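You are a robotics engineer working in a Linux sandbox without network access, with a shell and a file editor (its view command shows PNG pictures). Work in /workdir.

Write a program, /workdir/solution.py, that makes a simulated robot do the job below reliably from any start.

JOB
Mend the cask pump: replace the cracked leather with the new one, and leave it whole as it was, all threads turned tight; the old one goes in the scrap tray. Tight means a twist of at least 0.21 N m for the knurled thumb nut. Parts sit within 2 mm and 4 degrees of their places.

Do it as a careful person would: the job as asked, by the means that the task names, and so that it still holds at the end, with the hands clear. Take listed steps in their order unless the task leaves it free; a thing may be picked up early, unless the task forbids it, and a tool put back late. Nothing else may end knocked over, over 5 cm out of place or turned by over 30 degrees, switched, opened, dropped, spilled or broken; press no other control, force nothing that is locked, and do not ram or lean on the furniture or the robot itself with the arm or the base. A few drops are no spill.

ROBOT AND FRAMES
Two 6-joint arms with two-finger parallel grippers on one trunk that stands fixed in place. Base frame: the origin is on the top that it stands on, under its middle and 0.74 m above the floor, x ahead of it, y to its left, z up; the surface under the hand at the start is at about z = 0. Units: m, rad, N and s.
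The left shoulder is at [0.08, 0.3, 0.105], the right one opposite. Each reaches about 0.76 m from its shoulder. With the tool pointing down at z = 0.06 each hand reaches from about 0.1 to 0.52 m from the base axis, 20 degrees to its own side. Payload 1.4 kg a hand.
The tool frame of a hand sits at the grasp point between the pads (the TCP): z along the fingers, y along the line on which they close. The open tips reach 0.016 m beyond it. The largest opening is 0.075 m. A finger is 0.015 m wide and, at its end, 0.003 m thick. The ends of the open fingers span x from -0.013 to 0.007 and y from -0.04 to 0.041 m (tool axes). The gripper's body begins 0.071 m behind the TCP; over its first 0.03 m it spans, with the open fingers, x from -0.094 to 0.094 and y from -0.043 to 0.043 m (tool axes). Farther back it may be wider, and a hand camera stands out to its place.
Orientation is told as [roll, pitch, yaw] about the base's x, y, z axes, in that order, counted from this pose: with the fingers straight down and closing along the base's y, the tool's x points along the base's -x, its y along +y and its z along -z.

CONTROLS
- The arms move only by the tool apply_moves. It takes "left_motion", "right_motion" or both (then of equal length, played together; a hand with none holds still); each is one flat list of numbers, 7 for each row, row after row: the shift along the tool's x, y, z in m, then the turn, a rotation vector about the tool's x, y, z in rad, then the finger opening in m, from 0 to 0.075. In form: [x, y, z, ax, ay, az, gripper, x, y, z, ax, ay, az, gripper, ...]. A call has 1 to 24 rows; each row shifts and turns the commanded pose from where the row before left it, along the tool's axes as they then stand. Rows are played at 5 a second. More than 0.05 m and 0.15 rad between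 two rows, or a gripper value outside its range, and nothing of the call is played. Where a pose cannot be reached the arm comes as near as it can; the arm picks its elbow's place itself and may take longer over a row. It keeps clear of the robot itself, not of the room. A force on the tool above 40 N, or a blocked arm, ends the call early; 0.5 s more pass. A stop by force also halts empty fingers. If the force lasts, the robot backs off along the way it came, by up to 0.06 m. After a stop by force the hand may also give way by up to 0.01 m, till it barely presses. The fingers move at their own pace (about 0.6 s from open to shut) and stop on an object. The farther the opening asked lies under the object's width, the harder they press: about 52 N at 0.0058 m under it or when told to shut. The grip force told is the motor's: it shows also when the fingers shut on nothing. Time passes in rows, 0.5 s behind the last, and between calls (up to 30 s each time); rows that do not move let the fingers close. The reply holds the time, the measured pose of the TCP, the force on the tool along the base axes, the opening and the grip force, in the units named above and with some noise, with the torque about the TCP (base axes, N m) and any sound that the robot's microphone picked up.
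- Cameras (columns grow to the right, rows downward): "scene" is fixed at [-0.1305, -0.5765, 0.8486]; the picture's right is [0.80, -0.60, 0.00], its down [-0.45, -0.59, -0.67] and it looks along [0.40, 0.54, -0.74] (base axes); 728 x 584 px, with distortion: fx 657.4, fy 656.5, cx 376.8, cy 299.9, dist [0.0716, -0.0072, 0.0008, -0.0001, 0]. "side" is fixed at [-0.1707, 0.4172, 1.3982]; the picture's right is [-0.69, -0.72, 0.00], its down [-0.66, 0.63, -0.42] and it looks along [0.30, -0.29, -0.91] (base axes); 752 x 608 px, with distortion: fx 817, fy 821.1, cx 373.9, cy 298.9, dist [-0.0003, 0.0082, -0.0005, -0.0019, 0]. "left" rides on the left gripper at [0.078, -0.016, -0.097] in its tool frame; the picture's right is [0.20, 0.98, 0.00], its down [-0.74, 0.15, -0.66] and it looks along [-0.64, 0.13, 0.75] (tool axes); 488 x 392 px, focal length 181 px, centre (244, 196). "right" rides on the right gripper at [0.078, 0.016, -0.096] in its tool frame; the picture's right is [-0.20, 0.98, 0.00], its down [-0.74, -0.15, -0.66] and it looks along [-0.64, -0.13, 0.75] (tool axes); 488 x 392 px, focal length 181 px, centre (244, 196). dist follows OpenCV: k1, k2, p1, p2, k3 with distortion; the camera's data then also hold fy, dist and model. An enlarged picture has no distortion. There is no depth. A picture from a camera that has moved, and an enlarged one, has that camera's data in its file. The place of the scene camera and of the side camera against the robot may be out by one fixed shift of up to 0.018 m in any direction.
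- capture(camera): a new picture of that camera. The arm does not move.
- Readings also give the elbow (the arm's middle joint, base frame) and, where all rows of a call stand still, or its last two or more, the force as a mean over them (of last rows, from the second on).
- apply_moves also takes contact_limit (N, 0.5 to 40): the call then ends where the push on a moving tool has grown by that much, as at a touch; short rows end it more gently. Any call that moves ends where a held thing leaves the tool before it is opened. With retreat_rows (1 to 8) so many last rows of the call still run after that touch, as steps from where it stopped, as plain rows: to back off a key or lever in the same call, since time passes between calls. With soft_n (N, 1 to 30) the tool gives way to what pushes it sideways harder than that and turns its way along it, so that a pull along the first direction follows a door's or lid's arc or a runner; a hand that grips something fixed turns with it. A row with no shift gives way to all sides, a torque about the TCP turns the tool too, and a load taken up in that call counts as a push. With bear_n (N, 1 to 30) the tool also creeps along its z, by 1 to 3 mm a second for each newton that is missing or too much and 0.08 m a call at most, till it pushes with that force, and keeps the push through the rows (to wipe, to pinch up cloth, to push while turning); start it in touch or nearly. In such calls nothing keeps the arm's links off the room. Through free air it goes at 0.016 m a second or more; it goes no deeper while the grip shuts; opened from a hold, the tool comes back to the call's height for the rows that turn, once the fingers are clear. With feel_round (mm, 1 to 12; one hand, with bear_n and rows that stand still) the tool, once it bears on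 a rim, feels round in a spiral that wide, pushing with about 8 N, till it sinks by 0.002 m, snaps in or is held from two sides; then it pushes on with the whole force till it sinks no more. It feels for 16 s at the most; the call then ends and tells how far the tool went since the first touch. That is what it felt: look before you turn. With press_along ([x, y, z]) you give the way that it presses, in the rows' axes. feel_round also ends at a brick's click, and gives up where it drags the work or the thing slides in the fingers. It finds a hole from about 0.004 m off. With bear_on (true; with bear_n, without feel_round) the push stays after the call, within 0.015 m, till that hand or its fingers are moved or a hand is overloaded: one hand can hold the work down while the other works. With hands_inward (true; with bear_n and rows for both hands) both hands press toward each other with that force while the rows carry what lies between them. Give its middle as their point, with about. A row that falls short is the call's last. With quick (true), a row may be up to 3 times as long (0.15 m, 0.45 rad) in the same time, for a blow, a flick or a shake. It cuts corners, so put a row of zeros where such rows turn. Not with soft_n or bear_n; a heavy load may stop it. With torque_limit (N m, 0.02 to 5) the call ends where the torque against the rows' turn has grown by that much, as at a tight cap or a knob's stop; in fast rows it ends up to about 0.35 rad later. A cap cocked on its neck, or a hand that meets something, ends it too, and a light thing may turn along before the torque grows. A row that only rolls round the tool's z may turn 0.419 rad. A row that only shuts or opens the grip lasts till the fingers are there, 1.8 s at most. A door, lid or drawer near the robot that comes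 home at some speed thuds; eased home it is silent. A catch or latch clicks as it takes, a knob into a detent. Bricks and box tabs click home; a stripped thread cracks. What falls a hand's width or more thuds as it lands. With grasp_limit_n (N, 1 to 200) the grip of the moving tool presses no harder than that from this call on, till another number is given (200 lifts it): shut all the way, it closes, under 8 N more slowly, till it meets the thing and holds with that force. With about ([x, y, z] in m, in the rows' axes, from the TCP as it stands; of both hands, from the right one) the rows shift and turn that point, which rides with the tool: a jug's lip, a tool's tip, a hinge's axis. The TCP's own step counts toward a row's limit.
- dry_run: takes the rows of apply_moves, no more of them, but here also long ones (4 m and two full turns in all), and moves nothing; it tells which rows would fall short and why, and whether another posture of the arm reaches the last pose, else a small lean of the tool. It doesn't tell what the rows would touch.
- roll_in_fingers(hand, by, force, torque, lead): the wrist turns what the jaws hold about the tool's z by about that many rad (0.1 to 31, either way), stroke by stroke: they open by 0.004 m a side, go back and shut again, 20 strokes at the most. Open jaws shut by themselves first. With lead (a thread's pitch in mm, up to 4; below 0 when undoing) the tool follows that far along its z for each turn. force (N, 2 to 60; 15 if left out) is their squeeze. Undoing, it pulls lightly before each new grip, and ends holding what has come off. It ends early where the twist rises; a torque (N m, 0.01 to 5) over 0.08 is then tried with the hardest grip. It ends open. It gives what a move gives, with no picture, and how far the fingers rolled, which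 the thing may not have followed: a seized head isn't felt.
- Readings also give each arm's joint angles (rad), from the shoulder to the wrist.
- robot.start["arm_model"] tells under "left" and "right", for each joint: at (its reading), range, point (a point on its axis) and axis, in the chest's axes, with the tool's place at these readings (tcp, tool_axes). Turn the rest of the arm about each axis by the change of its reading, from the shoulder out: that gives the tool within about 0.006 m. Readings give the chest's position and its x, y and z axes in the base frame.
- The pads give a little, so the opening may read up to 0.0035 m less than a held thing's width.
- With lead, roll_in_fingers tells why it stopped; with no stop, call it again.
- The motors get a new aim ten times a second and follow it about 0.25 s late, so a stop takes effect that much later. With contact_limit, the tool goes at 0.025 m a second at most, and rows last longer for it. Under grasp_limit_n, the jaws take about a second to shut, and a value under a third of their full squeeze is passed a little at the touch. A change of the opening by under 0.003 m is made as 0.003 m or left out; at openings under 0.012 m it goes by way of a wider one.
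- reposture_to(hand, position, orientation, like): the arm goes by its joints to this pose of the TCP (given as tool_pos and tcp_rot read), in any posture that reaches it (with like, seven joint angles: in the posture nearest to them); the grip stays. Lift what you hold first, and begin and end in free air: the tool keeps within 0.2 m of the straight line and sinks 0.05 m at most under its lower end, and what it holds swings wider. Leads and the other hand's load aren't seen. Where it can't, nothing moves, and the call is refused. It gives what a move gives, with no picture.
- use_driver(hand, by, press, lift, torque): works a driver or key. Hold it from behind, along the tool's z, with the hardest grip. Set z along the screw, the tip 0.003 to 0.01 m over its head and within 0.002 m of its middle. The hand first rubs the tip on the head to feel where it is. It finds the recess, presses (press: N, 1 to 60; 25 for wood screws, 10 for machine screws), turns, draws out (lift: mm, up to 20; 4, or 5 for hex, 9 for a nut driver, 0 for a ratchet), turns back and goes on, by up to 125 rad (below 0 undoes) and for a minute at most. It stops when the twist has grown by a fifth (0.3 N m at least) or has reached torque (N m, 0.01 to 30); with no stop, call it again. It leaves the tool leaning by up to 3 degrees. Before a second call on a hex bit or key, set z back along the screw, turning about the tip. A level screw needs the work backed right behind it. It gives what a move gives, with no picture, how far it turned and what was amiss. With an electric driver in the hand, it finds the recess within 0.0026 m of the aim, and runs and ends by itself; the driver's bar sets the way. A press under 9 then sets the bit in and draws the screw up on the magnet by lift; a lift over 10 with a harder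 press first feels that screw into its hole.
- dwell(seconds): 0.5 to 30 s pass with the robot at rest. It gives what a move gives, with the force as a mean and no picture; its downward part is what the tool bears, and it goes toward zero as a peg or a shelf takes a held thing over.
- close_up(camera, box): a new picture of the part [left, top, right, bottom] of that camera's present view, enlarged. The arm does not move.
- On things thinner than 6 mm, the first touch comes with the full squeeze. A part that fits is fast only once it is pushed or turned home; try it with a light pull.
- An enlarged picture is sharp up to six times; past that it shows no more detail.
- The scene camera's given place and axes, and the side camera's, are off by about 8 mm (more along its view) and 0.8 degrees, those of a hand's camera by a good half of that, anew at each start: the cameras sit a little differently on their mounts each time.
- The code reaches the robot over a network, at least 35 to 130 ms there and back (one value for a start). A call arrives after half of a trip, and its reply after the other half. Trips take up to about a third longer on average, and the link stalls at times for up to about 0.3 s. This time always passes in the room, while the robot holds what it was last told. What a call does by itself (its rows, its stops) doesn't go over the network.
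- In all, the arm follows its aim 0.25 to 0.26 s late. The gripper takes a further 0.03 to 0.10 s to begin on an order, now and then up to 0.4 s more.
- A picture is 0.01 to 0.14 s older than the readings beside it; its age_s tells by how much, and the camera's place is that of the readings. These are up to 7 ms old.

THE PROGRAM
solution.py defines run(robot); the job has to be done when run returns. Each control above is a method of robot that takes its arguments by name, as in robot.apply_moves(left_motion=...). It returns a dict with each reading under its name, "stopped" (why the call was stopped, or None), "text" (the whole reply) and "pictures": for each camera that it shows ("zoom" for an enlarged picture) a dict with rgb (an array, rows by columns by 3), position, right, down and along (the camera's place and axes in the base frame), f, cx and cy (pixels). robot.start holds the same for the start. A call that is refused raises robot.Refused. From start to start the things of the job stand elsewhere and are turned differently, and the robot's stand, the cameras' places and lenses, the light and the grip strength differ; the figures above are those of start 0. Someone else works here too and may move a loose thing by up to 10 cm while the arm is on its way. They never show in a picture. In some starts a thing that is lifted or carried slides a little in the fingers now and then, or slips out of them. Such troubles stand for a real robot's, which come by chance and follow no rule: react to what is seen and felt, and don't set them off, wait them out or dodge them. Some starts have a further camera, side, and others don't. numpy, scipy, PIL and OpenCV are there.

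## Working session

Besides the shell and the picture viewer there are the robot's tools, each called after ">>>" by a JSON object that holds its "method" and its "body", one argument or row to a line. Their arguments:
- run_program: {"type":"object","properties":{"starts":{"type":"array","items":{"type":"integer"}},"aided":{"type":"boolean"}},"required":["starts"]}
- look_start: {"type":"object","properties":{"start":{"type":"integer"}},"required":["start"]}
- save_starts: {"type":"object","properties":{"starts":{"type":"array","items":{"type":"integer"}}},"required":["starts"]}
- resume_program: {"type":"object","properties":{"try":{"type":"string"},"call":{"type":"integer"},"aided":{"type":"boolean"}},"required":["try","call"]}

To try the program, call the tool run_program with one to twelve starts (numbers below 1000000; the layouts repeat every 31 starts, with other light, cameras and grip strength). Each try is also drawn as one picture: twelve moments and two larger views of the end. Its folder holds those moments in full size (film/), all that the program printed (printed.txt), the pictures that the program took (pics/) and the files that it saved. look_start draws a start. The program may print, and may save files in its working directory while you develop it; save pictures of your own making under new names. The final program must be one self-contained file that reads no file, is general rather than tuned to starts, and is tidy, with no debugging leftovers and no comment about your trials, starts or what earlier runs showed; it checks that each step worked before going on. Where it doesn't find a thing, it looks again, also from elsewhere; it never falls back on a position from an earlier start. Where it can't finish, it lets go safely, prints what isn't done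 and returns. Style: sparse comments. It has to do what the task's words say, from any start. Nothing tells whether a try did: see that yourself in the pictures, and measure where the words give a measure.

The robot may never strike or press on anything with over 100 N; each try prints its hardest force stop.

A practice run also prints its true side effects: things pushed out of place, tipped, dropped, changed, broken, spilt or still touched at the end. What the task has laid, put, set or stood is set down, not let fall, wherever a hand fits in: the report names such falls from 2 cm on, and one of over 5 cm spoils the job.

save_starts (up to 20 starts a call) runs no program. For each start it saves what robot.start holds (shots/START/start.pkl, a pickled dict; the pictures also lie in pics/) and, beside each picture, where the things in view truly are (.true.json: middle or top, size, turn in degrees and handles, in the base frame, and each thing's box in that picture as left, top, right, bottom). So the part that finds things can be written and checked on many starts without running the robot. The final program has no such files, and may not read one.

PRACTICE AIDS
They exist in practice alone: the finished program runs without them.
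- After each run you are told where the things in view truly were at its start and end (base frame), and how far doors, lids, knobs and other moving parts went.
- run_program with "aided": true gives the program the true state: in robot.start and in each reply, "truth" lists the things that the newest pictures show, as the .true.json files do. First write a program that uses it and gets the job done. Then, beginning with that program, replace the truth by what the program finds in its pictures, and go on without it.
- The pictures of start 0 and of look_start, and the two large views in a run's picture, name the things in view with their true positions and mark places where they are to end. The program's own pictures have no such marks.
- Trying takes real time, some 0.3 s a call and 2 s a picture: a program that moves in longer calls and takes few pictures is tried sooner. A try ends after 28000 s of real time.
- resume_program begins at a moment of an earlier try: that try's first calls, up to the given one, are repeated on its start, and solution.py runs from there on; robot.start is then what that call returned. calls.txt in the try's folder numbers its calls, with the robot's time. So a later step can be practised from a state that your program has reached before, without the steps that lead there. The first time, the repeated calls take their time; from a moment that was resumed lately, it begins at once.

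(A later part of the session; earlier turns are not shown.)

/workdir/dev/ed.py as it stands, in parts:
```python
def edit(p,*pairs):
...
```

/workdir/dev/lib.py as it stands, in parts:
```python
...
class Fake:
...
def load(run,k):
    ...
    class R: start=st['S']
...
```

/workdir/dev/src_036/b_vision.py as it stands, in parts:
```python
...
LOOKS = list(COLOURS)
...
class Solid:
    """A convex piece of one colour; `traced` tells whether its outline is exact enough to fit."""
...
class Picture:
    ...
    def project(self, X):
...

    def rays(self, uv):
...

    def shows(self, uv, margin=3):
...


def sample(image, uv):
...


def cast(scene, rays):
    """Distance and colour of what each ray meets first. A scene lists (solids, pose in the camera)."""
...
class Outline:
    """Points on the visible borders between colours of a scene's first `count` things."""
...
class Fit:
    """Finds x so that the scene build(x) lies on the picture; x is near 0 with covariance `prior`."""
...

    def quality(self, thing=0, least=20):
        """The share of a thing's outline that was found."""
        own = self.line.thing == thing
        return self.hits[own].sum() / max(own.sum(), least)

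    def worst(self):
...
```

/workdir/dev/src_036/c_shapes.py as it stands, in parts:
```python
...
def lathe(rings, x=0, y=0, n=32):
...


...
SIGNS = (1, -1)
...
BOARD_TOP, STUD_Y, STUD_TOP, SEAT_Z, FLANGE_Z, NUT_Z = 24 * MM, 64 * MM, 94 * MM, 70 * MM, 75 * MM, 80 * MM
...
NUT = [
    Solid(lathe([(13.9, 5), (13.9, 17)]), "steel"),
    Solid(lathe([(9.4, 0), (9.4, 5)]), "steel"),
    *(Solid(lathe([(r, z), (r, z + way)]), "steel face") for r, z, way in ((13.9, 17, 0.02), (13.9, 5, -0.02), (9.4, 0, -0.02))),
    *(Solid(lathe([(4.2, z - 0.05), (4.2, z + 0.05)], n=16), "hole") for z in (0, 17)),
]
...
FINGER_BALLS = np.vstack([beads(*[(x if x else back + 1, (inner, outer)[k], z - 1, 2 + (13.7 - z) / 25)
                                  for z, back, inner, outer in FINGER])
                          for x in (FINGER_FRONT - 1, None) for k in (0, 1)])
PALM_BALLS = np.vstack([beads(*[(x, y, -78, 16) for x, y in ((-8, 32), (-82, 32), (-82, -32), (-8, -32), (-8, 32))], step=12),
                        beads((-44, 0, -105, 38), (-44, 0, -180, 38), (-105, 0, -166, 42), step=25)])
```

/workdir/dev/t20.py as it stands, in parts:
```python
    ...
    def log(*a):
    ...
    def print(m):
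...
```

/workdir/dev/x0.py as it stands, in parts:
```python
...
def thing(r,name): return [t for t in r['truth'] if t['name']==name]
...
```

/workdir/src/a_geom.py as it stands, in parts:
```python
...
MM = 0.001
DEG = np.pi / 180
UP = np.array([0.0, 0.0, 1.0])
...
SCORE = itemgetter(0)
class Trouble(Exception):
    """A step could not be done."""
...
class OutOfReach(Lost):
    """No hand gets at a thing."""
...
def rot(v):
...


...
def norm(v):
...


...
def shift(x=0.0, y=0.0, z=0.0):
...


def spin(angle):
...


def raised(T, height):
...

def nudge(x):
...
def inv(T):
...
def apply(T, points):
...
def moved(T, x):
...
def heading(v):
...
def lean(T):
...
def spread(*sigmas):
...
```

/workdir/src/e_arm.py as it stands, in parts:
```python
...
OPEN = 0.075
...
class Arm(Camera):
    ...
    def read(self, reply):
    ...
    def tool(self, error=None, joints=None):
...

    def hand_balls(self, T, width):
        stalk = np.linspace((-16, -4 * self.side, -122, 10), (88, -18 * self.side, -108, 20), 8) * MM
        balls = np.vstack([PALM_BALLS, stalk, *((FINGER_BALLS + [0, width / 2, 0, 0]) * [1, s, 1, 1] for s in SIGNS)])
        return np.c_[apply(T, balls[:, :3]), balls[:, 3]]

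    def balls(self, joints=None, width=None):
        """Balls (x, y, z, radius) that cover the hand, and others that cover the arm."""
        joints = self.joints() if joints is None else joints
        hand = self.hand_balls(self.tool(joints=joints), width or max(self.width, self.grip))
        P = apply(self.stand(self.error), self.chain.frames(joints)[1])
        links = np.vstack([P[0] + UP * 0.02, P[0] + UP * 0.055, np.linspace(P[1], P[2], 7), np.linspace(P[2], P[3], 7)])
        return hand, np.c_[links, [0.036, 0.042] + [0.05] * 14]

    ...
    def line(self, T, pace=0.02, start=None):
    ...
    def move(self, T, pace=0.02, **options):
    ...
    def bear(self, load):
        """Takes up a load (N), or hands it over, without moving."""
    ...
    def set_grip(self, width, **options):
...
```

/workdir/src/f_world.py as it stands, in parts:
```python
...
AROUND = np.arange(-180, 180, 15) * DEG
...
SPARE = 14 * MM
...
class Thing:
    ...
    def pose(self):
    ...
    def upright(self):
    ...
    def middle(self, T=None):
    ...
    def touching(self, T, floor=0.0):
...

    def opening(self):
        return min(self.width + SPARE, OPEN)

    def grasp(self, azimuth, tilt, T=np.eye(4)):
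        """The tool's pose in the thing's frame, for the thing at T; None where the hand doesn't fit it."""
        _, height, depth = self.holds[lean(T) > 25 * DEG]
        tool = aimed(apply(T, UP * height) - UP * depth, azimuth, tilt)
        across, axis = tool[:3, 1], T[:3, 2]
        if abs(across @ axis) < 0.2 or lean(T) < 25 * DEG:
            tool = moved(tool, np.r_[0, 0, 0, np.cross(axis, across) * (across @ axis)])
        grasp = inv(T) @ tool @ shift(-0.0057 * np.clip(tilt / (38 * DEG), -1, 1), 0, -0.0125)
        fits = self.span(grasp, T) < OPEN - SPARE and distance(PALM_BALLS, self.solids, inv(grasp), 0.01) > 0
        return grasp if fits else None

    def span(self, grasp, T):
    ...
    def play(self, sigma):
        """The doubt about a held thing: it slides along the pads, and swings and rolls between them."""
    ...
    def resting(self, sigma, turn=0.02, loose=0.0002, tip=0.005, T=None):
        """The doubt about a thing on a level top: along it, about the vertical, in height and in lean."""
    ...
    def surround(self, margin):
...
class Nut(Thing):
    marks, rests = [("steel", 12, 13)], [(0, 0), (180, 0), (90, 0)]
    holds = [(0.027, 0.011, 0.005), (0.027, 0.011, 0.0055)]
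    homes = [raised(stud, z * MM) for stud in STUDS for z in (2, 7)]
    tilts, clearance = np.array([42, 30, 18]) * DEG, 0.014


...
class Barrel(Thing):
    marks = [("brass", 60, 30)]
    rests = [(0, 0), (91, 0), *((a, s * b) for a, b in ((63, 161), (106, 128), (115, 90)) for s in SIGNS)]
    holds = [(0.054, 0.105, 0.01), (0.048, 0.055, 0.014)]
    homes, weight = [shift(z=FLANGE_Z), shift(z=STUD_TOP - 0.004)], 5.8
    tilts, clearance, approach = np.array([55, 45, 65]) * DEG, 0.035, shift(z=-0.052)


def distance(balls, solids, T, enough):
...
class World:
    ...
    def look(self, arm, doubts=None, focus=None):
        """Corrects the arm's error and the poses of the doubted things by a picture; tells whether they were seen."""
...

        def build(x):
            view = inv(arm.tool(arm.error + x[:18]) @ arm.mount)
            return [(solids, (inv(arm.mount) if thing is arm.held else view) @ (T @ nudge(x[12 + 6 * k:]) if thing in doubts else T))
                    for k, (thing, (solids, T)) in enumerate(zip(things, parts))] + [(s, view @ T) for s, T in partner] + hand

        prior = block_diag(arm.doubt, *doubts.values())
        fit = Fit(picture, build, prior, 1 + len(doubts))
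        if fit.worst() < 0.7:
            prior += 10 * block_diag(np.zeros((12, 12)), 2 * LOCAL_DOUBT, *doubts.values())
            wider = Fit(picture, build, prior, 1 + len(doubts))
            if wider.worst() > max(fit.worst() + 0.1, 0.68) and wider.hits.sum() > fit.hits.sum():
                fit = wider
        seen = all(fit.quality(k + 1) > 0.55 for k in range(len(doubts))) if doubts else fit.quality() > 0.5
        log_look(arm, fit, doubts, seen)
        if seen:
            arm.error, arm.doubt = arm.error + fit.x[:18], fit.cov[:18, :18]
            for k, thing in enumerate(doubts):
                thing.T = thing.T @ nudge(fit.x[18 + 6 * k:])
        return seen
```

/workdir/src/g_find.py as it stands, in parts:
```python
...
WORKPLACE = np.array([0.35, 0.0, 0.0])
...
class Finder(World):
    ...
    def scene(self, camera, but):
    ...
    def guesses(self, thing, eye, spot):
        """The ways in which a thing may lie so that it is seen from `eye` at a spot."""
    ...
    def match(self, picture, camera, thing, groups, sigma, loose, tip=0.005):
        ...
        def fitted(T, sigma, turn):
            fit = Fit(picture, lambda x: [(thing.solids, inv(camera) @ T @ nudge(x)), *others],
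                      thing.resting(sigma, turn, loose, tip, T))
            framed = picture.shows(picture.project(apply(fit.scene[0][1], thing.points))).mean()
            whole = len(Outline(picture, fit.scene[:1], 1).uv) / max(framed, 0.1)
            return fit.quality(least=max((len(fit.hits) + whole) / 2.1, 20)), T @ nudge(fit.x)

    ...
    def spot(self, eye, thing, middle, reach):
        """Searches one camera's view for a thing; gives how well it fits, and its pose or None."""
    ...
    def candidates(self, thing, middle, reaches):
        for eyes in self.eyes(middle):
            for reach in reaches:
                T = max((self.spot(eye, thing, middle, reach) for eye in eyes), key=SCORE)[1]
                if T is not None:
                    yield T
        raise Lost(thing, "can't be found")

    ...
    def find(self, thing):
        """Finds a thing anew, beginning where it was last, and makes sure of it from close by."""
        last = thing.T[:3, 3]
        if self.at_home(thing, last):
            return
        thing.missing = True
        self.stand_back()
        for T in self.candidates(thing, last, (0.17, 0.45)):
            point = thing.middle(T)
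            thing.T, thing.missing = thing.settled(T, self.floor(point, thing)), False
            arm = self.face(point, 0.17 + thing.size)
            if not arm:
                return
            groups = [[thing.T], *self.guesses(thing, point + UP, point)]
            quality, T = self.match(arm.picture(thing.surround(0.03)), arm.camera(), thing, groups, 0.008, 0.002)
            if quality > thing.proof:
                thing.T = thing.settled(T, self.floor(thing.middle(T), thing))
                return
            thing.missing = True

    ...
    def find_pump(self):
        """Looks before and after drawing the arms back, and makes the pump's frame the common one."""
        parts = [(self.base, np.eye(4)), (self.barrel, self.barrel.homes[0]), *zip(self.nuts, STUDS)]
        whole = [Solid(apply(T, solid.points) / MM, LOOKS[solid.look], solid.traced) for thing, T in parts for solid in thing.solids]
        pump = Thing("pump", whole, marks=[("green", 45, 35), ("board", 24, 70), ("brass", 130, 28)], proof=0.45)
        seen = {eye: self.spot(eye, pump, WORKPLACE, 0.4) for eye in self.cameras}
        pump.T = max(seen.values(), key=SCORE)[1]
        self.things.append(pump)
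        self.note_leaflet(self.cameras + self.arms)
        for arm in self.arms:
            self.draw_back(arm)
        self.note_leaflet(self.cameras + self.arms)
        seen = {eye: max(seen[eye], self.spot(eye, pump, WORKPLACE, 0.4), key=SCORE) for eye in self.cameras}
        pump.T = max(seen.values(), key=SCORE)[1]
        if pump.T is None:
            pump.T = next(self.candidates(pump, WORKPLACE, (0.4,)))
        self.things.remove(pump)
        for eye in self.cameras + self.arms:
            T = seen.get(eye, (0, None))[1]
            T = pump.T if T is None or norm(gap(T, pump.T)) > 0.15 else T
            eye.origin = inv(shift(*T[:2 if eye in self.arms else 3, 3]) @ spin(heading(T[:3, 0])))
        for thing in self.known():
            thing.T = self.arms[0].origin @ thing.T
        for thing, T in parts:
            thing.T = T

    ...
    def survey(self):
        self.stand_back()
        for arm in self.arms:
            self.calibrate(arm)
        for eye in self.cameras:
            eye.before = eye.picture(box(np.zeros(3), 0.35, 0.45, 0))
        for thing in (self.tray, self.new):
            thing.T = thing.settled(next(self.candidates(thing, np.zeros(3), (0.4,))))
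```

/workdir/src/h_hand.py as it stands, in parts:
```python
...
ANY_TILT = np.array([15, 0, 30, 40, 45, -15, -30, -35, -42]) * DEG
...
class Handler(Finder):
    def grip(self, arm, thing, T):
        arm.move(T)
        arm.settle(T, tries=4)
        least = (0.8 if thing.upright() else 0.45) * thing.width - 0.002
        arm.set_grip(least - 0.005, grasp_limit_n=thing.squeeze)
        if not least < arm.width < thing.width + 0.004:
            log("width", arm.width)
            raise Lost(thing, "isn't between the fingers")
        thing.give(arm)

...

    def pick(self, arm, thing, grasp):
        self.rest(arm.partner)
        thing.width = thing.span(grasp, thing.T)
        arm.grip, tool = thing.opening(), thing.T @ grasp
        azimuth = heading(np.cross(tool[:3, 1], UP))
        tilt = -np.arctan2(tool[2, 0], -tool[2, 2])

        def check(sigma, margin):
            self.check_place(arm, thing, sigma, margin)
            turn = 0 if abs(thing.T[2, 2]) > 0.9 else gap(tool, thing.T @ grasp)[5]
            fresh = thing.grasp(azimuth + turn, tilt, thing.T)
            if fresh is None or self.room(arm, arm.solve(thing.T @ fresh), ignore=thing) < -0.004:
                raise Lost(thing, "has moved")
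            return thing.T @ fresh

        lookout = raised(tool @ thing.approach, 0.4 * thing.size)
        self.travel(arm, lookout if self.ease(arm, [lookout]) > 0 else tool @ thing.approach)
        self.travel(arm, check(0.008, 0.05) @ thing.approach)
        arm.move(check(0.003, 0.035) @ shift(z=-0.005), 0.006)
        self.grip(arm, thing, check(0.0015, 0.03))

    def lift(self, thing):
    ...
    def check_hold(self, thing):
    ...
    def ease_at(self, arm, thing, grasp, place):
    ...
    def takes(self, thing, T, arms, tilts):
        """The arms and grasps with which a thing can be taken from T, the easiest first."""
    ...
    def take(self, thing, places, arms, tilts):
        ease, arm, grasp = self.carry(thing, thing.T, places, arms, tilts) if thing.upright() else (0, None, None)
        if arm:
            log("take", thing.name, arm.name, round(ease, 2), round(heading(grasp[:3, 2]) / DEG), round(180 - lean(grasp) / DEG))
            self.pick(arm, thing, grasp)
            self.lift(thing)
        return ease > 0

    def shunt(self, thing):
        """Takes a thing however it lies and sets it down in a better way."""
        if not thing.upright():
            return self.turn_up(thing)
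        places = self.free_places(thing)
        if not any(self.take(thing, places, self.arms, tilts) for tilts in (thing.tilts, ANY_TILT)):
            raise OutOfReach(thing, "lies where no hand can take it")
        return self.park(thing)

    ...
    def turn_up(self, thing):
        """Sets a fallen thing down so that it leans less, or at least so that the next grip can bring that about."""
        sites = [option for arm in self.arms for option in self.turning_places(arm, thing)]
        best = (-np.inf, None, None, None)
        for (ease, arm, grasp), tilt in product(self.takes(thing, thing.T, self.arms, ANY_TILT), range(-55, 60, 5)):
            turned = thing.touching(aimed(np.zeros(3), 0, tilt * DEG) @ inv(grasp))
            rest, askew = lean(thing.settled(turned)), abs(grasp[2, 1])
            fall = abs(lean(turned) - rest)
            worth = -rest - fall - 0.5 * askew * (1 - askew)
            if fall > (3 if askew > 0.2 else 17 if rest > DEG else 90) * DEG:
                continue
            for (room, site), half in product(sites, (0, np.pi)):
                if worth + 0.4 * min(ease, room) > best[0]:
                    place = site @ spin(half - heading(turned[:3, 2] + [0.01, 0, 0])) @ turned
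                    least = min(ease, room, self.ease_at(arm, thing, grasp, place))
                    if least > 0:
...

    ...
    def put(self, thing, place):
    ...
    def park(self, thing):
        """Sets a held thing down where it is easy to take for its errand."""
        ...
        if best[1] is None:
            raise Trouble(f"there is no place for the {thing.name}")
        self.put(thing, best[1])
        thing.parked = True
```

View /tmp/m.png

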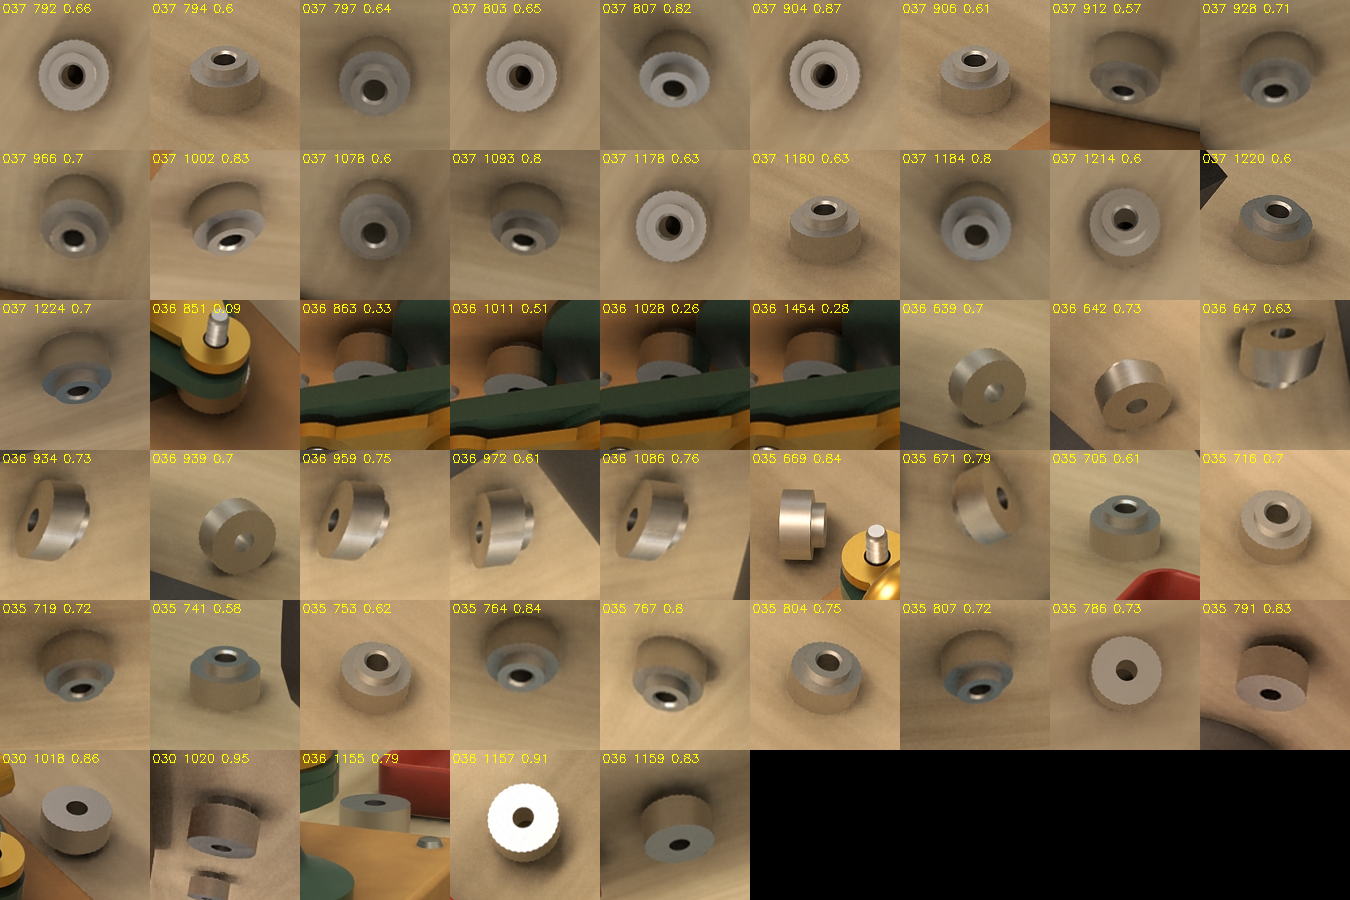

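```bash
cd /workdir && cat > dev/t22.py <<'EOF'
exec(open('dev/lib.py').read())
D=pickle.load(open('dev/nutset.pkl','rb'))
def pic(o): d=json.load(open(o['file'][:-3]+'json'));d['rgb']=cv2.imread(o['file'])[...,::-1];return Picture(d)
def nut(b,h,r,R=13.9): return [Solid(lathe([(R, b), (R, h)]), "steel"),Solid(lathe([(r, 0), (r, b)]), "steel"),*(Solid(lathe([(x, z), (x, z + way)]), "steel face") for x, z, way in ((R, h, 0.02), (R, b, -0.02), (r, 0, -0.02))),*(Solid(lathe([(4.2, z - 0.05), (4.2, z + 0.05)], n=16), "hole") for z in (0, h))]
S=[(o,pic(o)) for o in D if norm(o['err'])<.015 and o['tt']==180 and not o['hand']]
for dims in [(5,17,9.4),(6,17,9.4),(6,18,9.4),(6,17,8.5),(6,17,8),(5,17,8.5),(5,17,8),(5,16,8.5),(7,17,8.5)]:
    N=nut(*dims);r=[]
    for o,p in S:
        T=shift(*o['at'][:2],dims[1]/1000)@pose(rot([0,np.pi,0]))
        f=Fit(p,lambda x:[(N,inv(o['camera'])@T@nudge(x))],spread(.001,.001,.0003,[.005]*3));r.append([f.quality()]+[f.hits[f.line.solid==k].mean() if (f.line.solid==k).any() else np.nan for k in (0,1,3,4,5)])
    print(dims,np.round(np.nanmean(r,0),2).tolist())
T_=[]
for o,p in S[:10:2]+S[1:10:4]:
    T=shift(*o['at'][:2],.017)@pose(rot([0,np.pi,0]));f=Fit(p,lambda x:[(NUT,inv(o['camera'])@T@nudge(x))],spread(.001,.001,.0003,[.005]*3))
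    c=f.line.uv.mean(0);r=int(np.ptp(f.line.uv,axis=0).max()*.65);im=cv2.resize(cv2.getRectSubPix(p.rgb[...,::-1].copy(),(2*r,2*r),tuple(c.tolist())),(330,330),interpolation=cv2.INTER_CUBIC)
    for uv,h in zip(f.line.uv,f.hits): cv2.circle(im,tuple(((uv-c)*165/r+165).astype(int).tolist()),1,(0,255,0) if h else (0,0,255),-1)
    T_.append(im)
cv2.imwrite('/tmp/m.png',np.vstack([np.hstack(T_[:4]),np.hstack(T_[4:8])]))
EOF
export OMP_NUM_THREADS=1 OPENBLAS_NUM_THREADS=1; python dev/t22.py
```

```text
(5, 17, 9.4) [0.65, 0.14, 0.4, 1.0, 0.73, 0.49]
(6, 17, 9.4) [0.53, 0.11, 0.35, 1.0, 0.38, 0.34]
(6, 18, 9.4) [0.54, 0.14, 0.42, 1.0, 0.32, 0.34]
(6, 17, 8.5) [0.53, 0.1, 0.41, 1.0, 0.18, 0.34]
(6, 17, 8) [0.52, 0.09, 0.17, 0.99, 0.23, 0.35]
(5, 17, 8.5) [0.61, 0.13, 0.38, 0.99, 0.48, 0.5]
(5, 17, 8) [0.52, 0.14, 0.16, 0.98, 0.01, 0.51]
(5, 16, 8.5) [0.62, 0.11, 0.43, 0.99, 0.52, 0.54]
(7, 17, 8.5) [0.49, 0.09, 0.38, 0.94, 0.17, 0.26]
```

View /tmp/m.png

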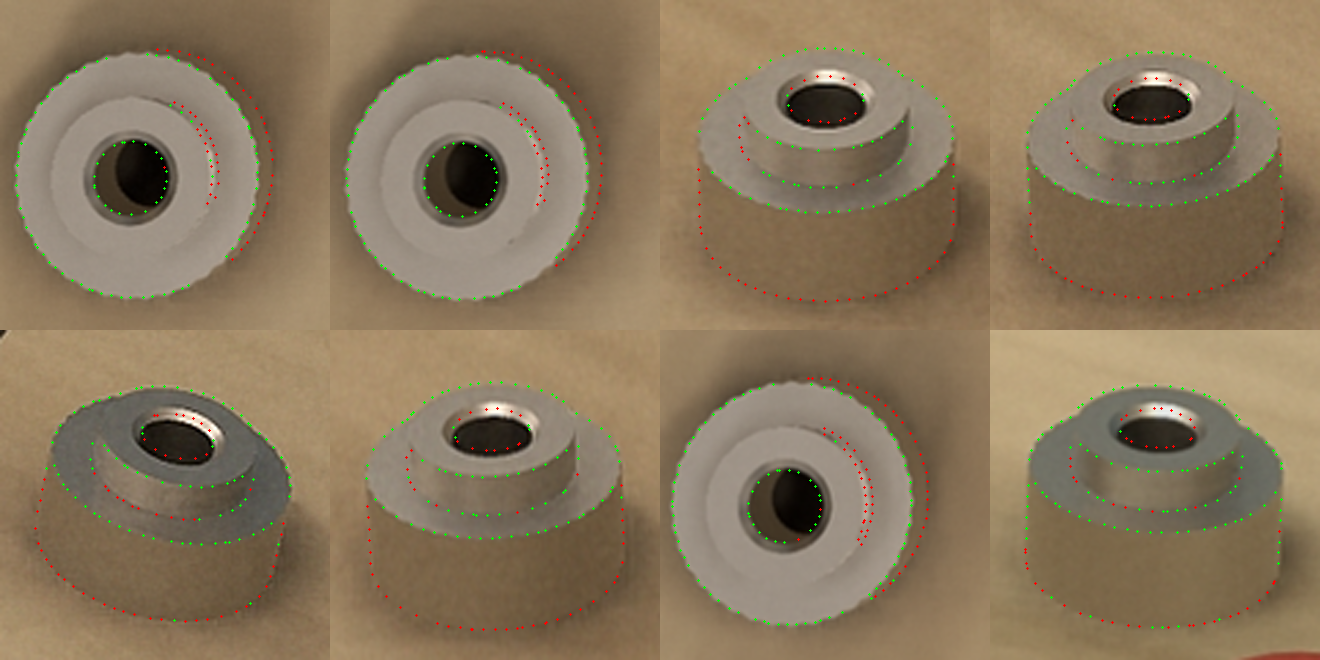

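```bash
cd /workdir && sed -i 's/(9.4, 0), (9.4, 5)/(9, 0), (9, 5)/; s/(9.4, 0, -0.02)/(9, 0, -0.02)/' src/c_shapes.py && cat > dev/t23.py <<'EOF'
exec(open('dev/lib.py').read())
from multiprocessing import Pool
cv2.setNumThreads(1)
D=pickle.load(open('dev/nutset.pkl','rb'))
def pic(o): d=json.load(open(o['file'][:-3]+'json'));d['rgb']=cv2.imread(o['file'])[...,::-1];return Picture(d)
j=load('036_start20',2)
def one(o):
    p=pic(o);cam=o['camera'];n=j.nuts[0]
    others=[(t.solids,inv(cam)@T) for t,T in zip(j.things,o['things']) if T is not None and t not in j.nuts]
    c=o['at']+UP*.0085*np.cos(o['lean']*DEG);R=[]
    for g in j.guesses(n,cam[:3,3],c):
        def fit(T,s,t):
            f=Fit(p,lambda x:[(n.solids,inv(cam)@T@nudge(x)),*others],n.resting(s,t,.0013,.008,T));return f.quality(),T@nudge(f.x),f
        r=sorted((fit(T,.006,2.5/12) for T in g),key=SCORE,reverse=True)[:4];r+=[fit(T,.003,.08) for _,T,_ in r[:2]]
        for q,T,f in r:
            X=apply(inv(cam),n.middle(T));s=np.linspace(-1,1,48)*.021*p.f/X[2];uv=np.stack(np.meshgrid(s,s),-1)+p.project(X)
            t=sample(p.tints,uv).reshape(-1,3);uv=uv.reshape(-1,2);rays=p.rays(uv)
            R.append(dict(q=q,T=T,hits=f.hits,inner=f.line.inner,outer=f.line.outer,solid=f.line.solid,whole=len(Outline(p,f.scene[:1],1).uv),framed=p.shows(uv).mean(),t=t,a=cast(f.scene,rays)[1].astype('i1'),b=cast(others,rays)[1].astype('i1')))
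    return R
t=time.time()
with Pool(2) as P: R=P.map(one,D,4)
pickle.dump(R,open('/tmp/nutfits.pkl','wb'));print(time.time()-t)
EOF
export OMP_NUM_THREADS=1 OPENBLAS_NUM_THREADS=1; python dev/t23.py
cat > dev/t24.py <<'EOF'
exec(open('dev/lib.py').read())
D=pickle.load(open('dev/nutset.pkl','rb'));R=pickle.load(open('/tmp/nutfits.pkl','rb'))
S,F,H=[LOOKS.index(x) for x in('steel','steel face','hole')]
def ss(t,g): return sum(((t[g==k]-t[g==k].mean(0))**2).sum() for k in np.unique(g))
def r2(r): return 1-ss(r['t'],r['a'])/ss(r['t'],r['b'])
def wq(r,wh,wm,hole=1):
    f=r['inner']==(S if abs(r['T'][2,2])>.7 else F);h=r['hits'];w=np.where(f,np.where(h,wh,wm),1.)*np.where(r['inner']==H,hole,1)
    return (w*h).sum()/(w.sum()+1e-9)*len(h)/max(len(h),(len(h)+r['whole']/max(r['framed'],.1))/2.1,20)
for rr in R:
    for r in rr: r['r2']=max(r2(r),0)
for name,f in dict(q=lambda r:wq(r,1,1),w33=lambda r:wq(r,.3,.3),w13=lambda r:wq(r,1,.3),w33h=lambda r:wq(r,.3,.3,2),r2=lambda r:r['r2'],mix=lambda r:.7*wq(r,.3,.3)+.4*r['r2'],mix2=lambda r:.7*wq(r,1,.3)+.4*r['r2'],mix3=lambda r:.7*wq(r,1,1)+.4*r['r2']).items():
    P,N,W=[],[],[]
    for o,rr in zip(D,R):
        if not rr: continue
        b=max(rr,key=f);v=round(float(f(b)),2)
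        if norm(o['err'])<.015:
            if o['n']!=851: P.append((v,o['n']))
            if abs(lean(b['T'])/DEG-o['tt'])>20: W.append(o['n'])
        elif norm(o['err'])>.035: N.append((v,o['run'][2]+':'+str(o['n'])))
    print(name,'med',np.median([p[0] for p in P]),'low',sorted(P)[:7],'\n    false',sorted(N)[::-1][:7],'wrong',W)
EOF
python dev/t24.py | tr -d "'"
```

```text
255.85826873779297
q med 0.72 low [(0.55, 912), (0.59, 753), (0.6, 1078), (0.61, 797), (0.62, 1220), (0.63, 1214), (0.64, 794)] 
    false [(0.81, 5:805), (0.81, 5:754), (0.57, 7:1038), (0.57, 6:872), (0.55, 6:884), (0.54, 6:1439), (0.52, 7:1036)] wrong [803]
w33 med 0.78 low [(0.64, 912), (0.65, 1454), (0.68, 939), (0.69, 639), (0.69, 647), (0.69, 863), (0.71, 972)] 
    false [(0.82, 5:754), (0.81, 5:805), (0.57, 7:1038), (0.57, 6:884), (0.57, 6:872), (0.56, 6:853), (0.54, 6:1439)] wrong []
w13 med 0.81 low [(0.68, 912), (0.68, 1454), (0.74, 797), (0.74, 863), (0.74, 1078), (0.75, 647), (0.77, 753)] 
    false [(0.82, 5:754), (0.81, 5:805), (0.61, 6:872), (0.58, 6:1013), (0.57, 7:1038), (0.57, 6:884), (0.57, 6:1010)] wrong []
w33h med 0.75 low [(0.54, 939), (0.55, 639), (0.58, 912), (0.62, 1454), (0.63, 642), (0.64, 705), (0.64, 972)] 
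    false [(0.82, 5:754), (0.81, 5:805), (0.57, 7:1038), (0.57, 6:884), (0.55, 6:853), (0.54, 6:1439), (0.53, 6:944)] wrong []
r2 med 0.62 low [(0.22, 1028), (0.23, 1454), (0.24, 1011), (0.25, 863), (0.26, 669), (0.31, 671), (0.36, 639)] 
    false [(0.62, 5:754), (0.61, 5:805), (0.57, 7:1054), (0.55, 7:1084), (0.55, 6:1016), (0.51, 6:1017), (0.5, 6:853)] wrong [792, 797, 803, 904, 1078, 1178, 1214, 851, 863, 1011, 1454]
mix med 0.81 low [(0.53, 1454), (0.56, 863), (0.59, 912), (0.62, 639), (0.62, 939), (0.62, 1028), (0.63, 1011)] 
    false [(0.82, 5:754), (0.81, 5:805), (0.6, 6:853), (0.53, 6:1010), (0.51, 6:884), (0.5, 6:1013), (0.47, 6:944)] wrong [803]
mix2 med 0.82 low [(0.56, 1454), (0.59, 863), (0.63, 912), (0.64, 1011), (0.64, 1028), (0.69, 639), (0.69, 671)] 
    false [(0.82, 5:754), (0.81, 5:805), (0.6, 6:853), (0.58, 6:1010), (0.55, 6:1013), (0.53, 6:1016), (0.51, 6:884)] wrong []
mix3 med 0.74 low [(0.53, 912), (0.53, 1454), (0.54, 863), (0.59, 1028), (0.6, 1011), (0.61, 671), (0.64, 939)] 
    false [(0.81, 5:805), (0.81, 5:754), (0.53, 6:853), (0.53, 6:1010), (0.51, 6:1013), (0.49, 6:884), (0.47, 6:1016)] wrong [803]
```

```bash
cd /workdir && cat > /tmp/e.py <<'EOF'
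exec(open('dev/ed.py').read())
edit('b_vision.py','''    def quality(self, thing=0, least=20):
        """The share of a thing's outline that was found."""
        own = self.line.thing == thing
        return self.hits[own].sum() / max(own.sum(), least)
''','''    def quality(self, thing=0, least=20, faint=-1):
        """The share of a thing's outline that was found; borders of the colour `faint` are little missed."""
        own = self.line.thing == thing
        excused = 0.7 * (own & ~self.hits & (self.line.inner == faint)).sum()
        return self.hits[own].sum() / max(own.sum(), least) / (1 - excused / max(own.sum(), 1))
''')
edit('f_world.py','''    def opening(self):''','''    def faint(self, T):
        """Steel that stands at right angles to the table mirrors it."""
        return -1 if T[2, 3] > SEAT_Z else LOOKS.index("steel" if abs(T[2, 2]) > 0.7 else "steel face")

    def opening(self):''',
'''        if fit.worst() < 0.7:
            prior +=''','''        if fit.worst() < 0.7:
            fit = max(fit, Fit(picture, build, prior, 1 + len(doubts), rough=False), key=lambda fit: fit.hits.sum())
        if fit.worst() < 0.7:
            prior +=''',
'''        seen = all(fit.quality(k + 1) > 0.55 for k in range(len(doubts))) if doubts else fit.quality() > 0.5
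''','''        shares = [fit.quality(k + 1, faint=thing.faint(thing.pose())) for k, thing in enumerate(doubts)]
        seen = min(shares) > 0.55 if doubts else fit.quality() > 0.5
''','tilts, clearance = np.array([42, 30, 18]) * DEG, 0.014','tilts, clearance, proof = np.array([42, 30, 18]) * DEG, 0.014, 0.64',
'''        fits = self.span(grasp, T) < OPEN - SPARE and distance(PALM_BALLS, self.solids, inv(grasp), 0.01) > 0
        return grasp if fits else None
''','''        width = self.span(grasp, T) + SPARE
        return grasp if width < OPEN and distance(hand_balls(width), self.solids, inv(grasp), 0.01) > 0 else None
''','holds = [(0.054, 0.105, 0.01), (0.048, 0.055, 0.014)]','holds = [(0.054, 0.105, 0.01), (0.054, 0.105, 0.011)]')
edit('c_shapes.py','''(-105, 0, -166, 42), step=25)])
''','''(-105, 0, -166, 42), step=25)])


def hand_balls(width):
    return np.vstack([PALM_BALLS, *((FINGER_BALLS + [0, width / 2, 0, 0]) * [1, s, 1, 1] for s in SIGNS)])

''')
span('e_arm.py','    def hand_balls(self','        P = apply(self.stand','''    def balls(self, joints=None, width=None):
        """Balls (x, y, z, radius) that cover the hand, and others that cover the arm."""
        joints = self.joints() if joints is None else joints
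        stalk = np.linspace((-16, -4 * self.side, -122, 10), (88, -18 * self.side, -108, 20), 8) * MM
        hand = np.vstack([hand_balls(width or max(self.width, self.grip)), stalk])
        hand[:, :3] = apply(self.tool(joints=joints), hand[:, :3])
''')
edit('g_find.py','return fit.quality(least=max((len(fit.hits) + whole) / 2.1, 20)), T','return fit.quality(0, max((len(fit.hits) + whole) / 2.1, 20), thing.faint(T)), T',
'''                T = max((self.spot(eye, thing, middle, reach) for eye in eyes), key=SCORE)[1]
                if T is not None:
                    yield T
''','''                quality, T = max((self.spot(eye, thing, middle, reach) for eye in eyes), key=SCORE)
                if T is not None:
                    yield quality, T
''','for T in self.candidates(thing, last, (0.17, 0.45)):','for first, T in self.candidates(thing, last, (0.17, 0.45)):',
'            if quality > thing.proof:\n','            if 0.7 * quality + 0.3 * first > thing.proof:\n',
'next(self.candidates(pump, WORKPLACE, (0.4,)))','next(self.candidates(pump, WORKPLACE, (0.4,)))[1]',
'next(self.candidates(thing, np.zeros(3), (0.4,))))','next(self.candidates(thing, np.zeros(3), (0.4,)))[1])')
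edit('h_hand.py','''        if not thing.upright():
            return self.turn_up(thing)
''','''        if not thing.upright():
            return self.swing_up(thing) if thing.weight else self.turn_up(thing)
''','''        for (ease, arm, grasp), tilt in product(self.takes(thing, thing.T, self.arms, ANY_TILT), range(-55, 60, 5)):
''','''        takes = [(1.0, thing.hand, inv(thing.T))] if thing.hand else self.takes(thing, thing.T, self.arms, ANY_TILT)
        for (ease, arm, grasp), tilt in product(takes, range(-55, 60, 5)):
''','''        self.pick(arm, thing, grasp)
        self.lift(thing)
        self.put(thing, thing.touching(place @ grasp @ thing.T))
''','''        if not thing.hand:
            self.pick(arm, thing, grasp)
            self.lift(thing)
        self.put(thing, thing.touching(place @ grasp @ thing.T))

    def swing_up(self, thing):
        """Lifts a heavy fallen thing by its head in so light a grip that it comes to hang upright."""
        rise = 1.25 * thing.holds[1][1]
        options = [(min(ease, self.ease_at(arm, thing, grasp, raised(thing.T, rise))), arm, grasp)
                   for ease, arm, grasp in self.takes(thing, thing.T, self.arms, ANY_TILT)]
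        ease, arm, grasp = max(options, key=SCORE, default=(0, None, None))
        if ease <= 0:
            raise OutOfReach(thing, "lies where no hand can take it")
        log("swing up", arm.name, round(ease, 2), round(180 - lean(thing.T @ grasp) / DEG))
        self.pick(arm, thing, grasp, 2 * thing.weight)
        goal = raised(arm.tool(), rise)
        arm.bear(thing.weight / 2)
        arm.move(goal, 0.004)
        arm.bear(thing.weight)
        self.check_hold(thing)
        arm.set_grip(arm.grip, grasp_limit_n=thing.squeeze)
        up, axis, pads = arm.tool()[2], thing.T[:3, 2], thing.T @ shift(z=thing.holds[1][1])
        hanging = [moved(pads, np.r_[0, 0, 0, 0, heading(axis[::2]) - heading(up[::2]) + angle, 0]) @ inv(pads) @ thing.T
                   for angle in (0, 0.25, -0.25, 0.5, -0.5, 0.8, -0.8, 1.1, -1.1)]
        for thing.T in hanging + hanging[:1]:
            if self.look(arm, {thing: thing.play(0.004)}, thing.surround(0.05)):
                break
        self.park(thing)
''','''            raise Trouble(f"there is no place for the {thing.name}")
        self.put(thing, best[1])
        thing.parked = True
''','''            self.turn_up(thing)
        else:
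            self.put(thing, best[1])
            thing.parked = True
''','def grip(self, arm, thing, T):','def grip(self, arm, thing, T, squeeze=None):','grasp_limit_n=thing.squeeze)\n        if not least','grasp_limit_n=squeeze or thing.squeeze)\n        if not least',
'def pick(self, arm, thing, grasp):','def pick(self, arm, thing, grasp, squeeze=None):','check(0.0015, 0.03))','check(0.0015, 0.03), squeeze)')
EOF
grep -q swing_up src/h_hand.py || python /tmp/e.py
export OMP_NUM_THREADS=1 OPENBLAS_NUM_THREADS=1; python - <<'EOF'
exec(open('dev/lib.py').read())
j=load('036_start20',3)
for t in (j.barrel,j.nuts[0],j.new):
  for a,s in t.rests:
    T=t.touching(pose(rot([0,a*DEG,0]))@spin(-s*DEG))
    print(t.name,a,s,[sum(t.grasp(az,ti,T) is not None for az in AROUND) for ti in sorted([*ANY_TILT,55*DEG,65*DEG])])
EOF
python dev/t20.py drop 0 barrel 0 1 2 3 | cut -c1-250;  python dev/t20.py drop 0 new 0 1 | cut -c1-250
```

```text
barrel 0 0 [24, 24, 24, 24, 24, 24, 24, 24, 24, 24, 24]
barrel 91 0 [1, 1, 1, 1, 1, 2, 1, 1, 1, 1, 1]
barrel 63 161 [2, 2, 2, 2, 2, 2, 2, 2, 2, 2, 2]
barrel 63 -161 [2, 2, 2, 2, 2, 2, 2, 2, 2, 2, 2]
barrel 106 128 [1, 1, 1, 1, 1, 2, 2, 2, 2, 1, 1]
barrel 106 -128 [1, 1, 1, 1, 1, 2, 2, 2, 2, 1, 1]
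barrel 115 90 [1, 1, 1, 1, 1, 1, 0, 1, 1, 1, 1]
barrel 115 -90 [1, 1, 1, 1, 1, 1, 0, 1, 1, 1, 1]
nut 0 0 [24, 24, 24, 24, 24, 24, 24, 24, 24, 24, 24]
nut 180 0 [24, 24, 24, 24, 24, 24, 24, 24, 24, 24, 24]
nut 90 0 [24, 24, 24, 24, 24, 24, 24, 24, 24, 24, 24]
new leather 0 0 [24, 24, 24, 24, 24, 24, 24, 24, 24, 24, 24]
new leather 180 0 [24, 24, 24, 24, 24, 24, 24, 24, 24, 24, 24]
0 FAIL 6s 1  | DROP 91 [172.3  55. ]; !!the barrel slipped follow; !!the barrel lies where no hand can take it swing_up
1 FAIL 6s 1  | DROP 91 [-197.9   48.2]; !!the barrel slipped follow; !!the barrel lies where no hand can take it swing_up
2 FAIL 7s -2.6 leave/withdraw/move nut vs barrel | DROP 91 [128.2 -91.1]; !!the barrel slipped follow; !!the barrel lies where no hand can take it swing_up
3 FAIL 6s 1  | DROP 91 [ 177.  -111.7]; !!the barrel slipped follow; !!the barrel lies where no hand can take it swing_up
0 FAIL 116s 1  | DROP 180 [-34.1 183.4]; !!the new leather slipped follow; turn up new L 180 180 40 0.0; turn up new L 180 180 35 -0.0; turn up new L 180 180 35 0.0; !!no hand can bring the new leather to its place fetch; turn up new L 180 180 30 -0.
1 FAIL 119s 1  | DROP 180 [-111.1  -60.9]; !!the new leather slipped follow; turn up new R 180 180 40 -0.0; turn up new R 180 180 35 0.0; turn up new R 180 180 0 0.0; !!no hand can bring the new leather to its place fetch; turn up new R 180 180 15 0.
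```

```bash
cd /workdir && ls && ls dev src && wc -l src/*.py && ls runs | tail -20
```

```text
dev
pics
runs
shots
solution.py
src
start0
dev:
base0.py
build.py
ed.py
final.py
harness.py
kin0.py
lg.sh
lib.py
m.png
mont.py
nutset.pkl
nutset.py
ov.py
ov0.png
ov1.png
ov2.png
pm.py
poses.pkl
sl.sh
src_035
src_036
src_v1
t027.png
t037.png
t040.png
t080.png
t1.py
t10.py
t11.py
t12.py
t13.py
t14.py
t15.py
t16.py
t17.py
t18.py
t19.py
t2.py
t20.py
t21.py
t22.py
t23.py
t24.py
t3.py
t4.py
t5.py
t6.py
t7.py
t8.py
t9.py
x0.py
x1.py
x2.py
x20.py
x21.py
x22.py
x3.py
x4.py
x5.py
x6.py
x7.py
xdrop.py

src:
a_geom.py
b_vision.py
c_shapes.py
d_kin.py
e_arm.py
f_world.py
g_find.py
h_hand.py
i_job.py
  114 src/a_geom.py
  246 src/b_vision.py
   94 src/c_shapes.py
   67 src/d_kin.py
  231 src/e_arm.py
  291 src/f_world.py
  271 src/g_find.py
  276 src/h_hand.py
  328 src/i_job.py
 1918 total
034_start0
035_start15
035_start2
035_start25
035_start3
036_start1
036_start10
036_start12
036_start14
036_start19
036_start2
036_start20
036_start25
036_start26
036_start29
036_start5
036_start6
037_start20
038_start20
039_start20
```

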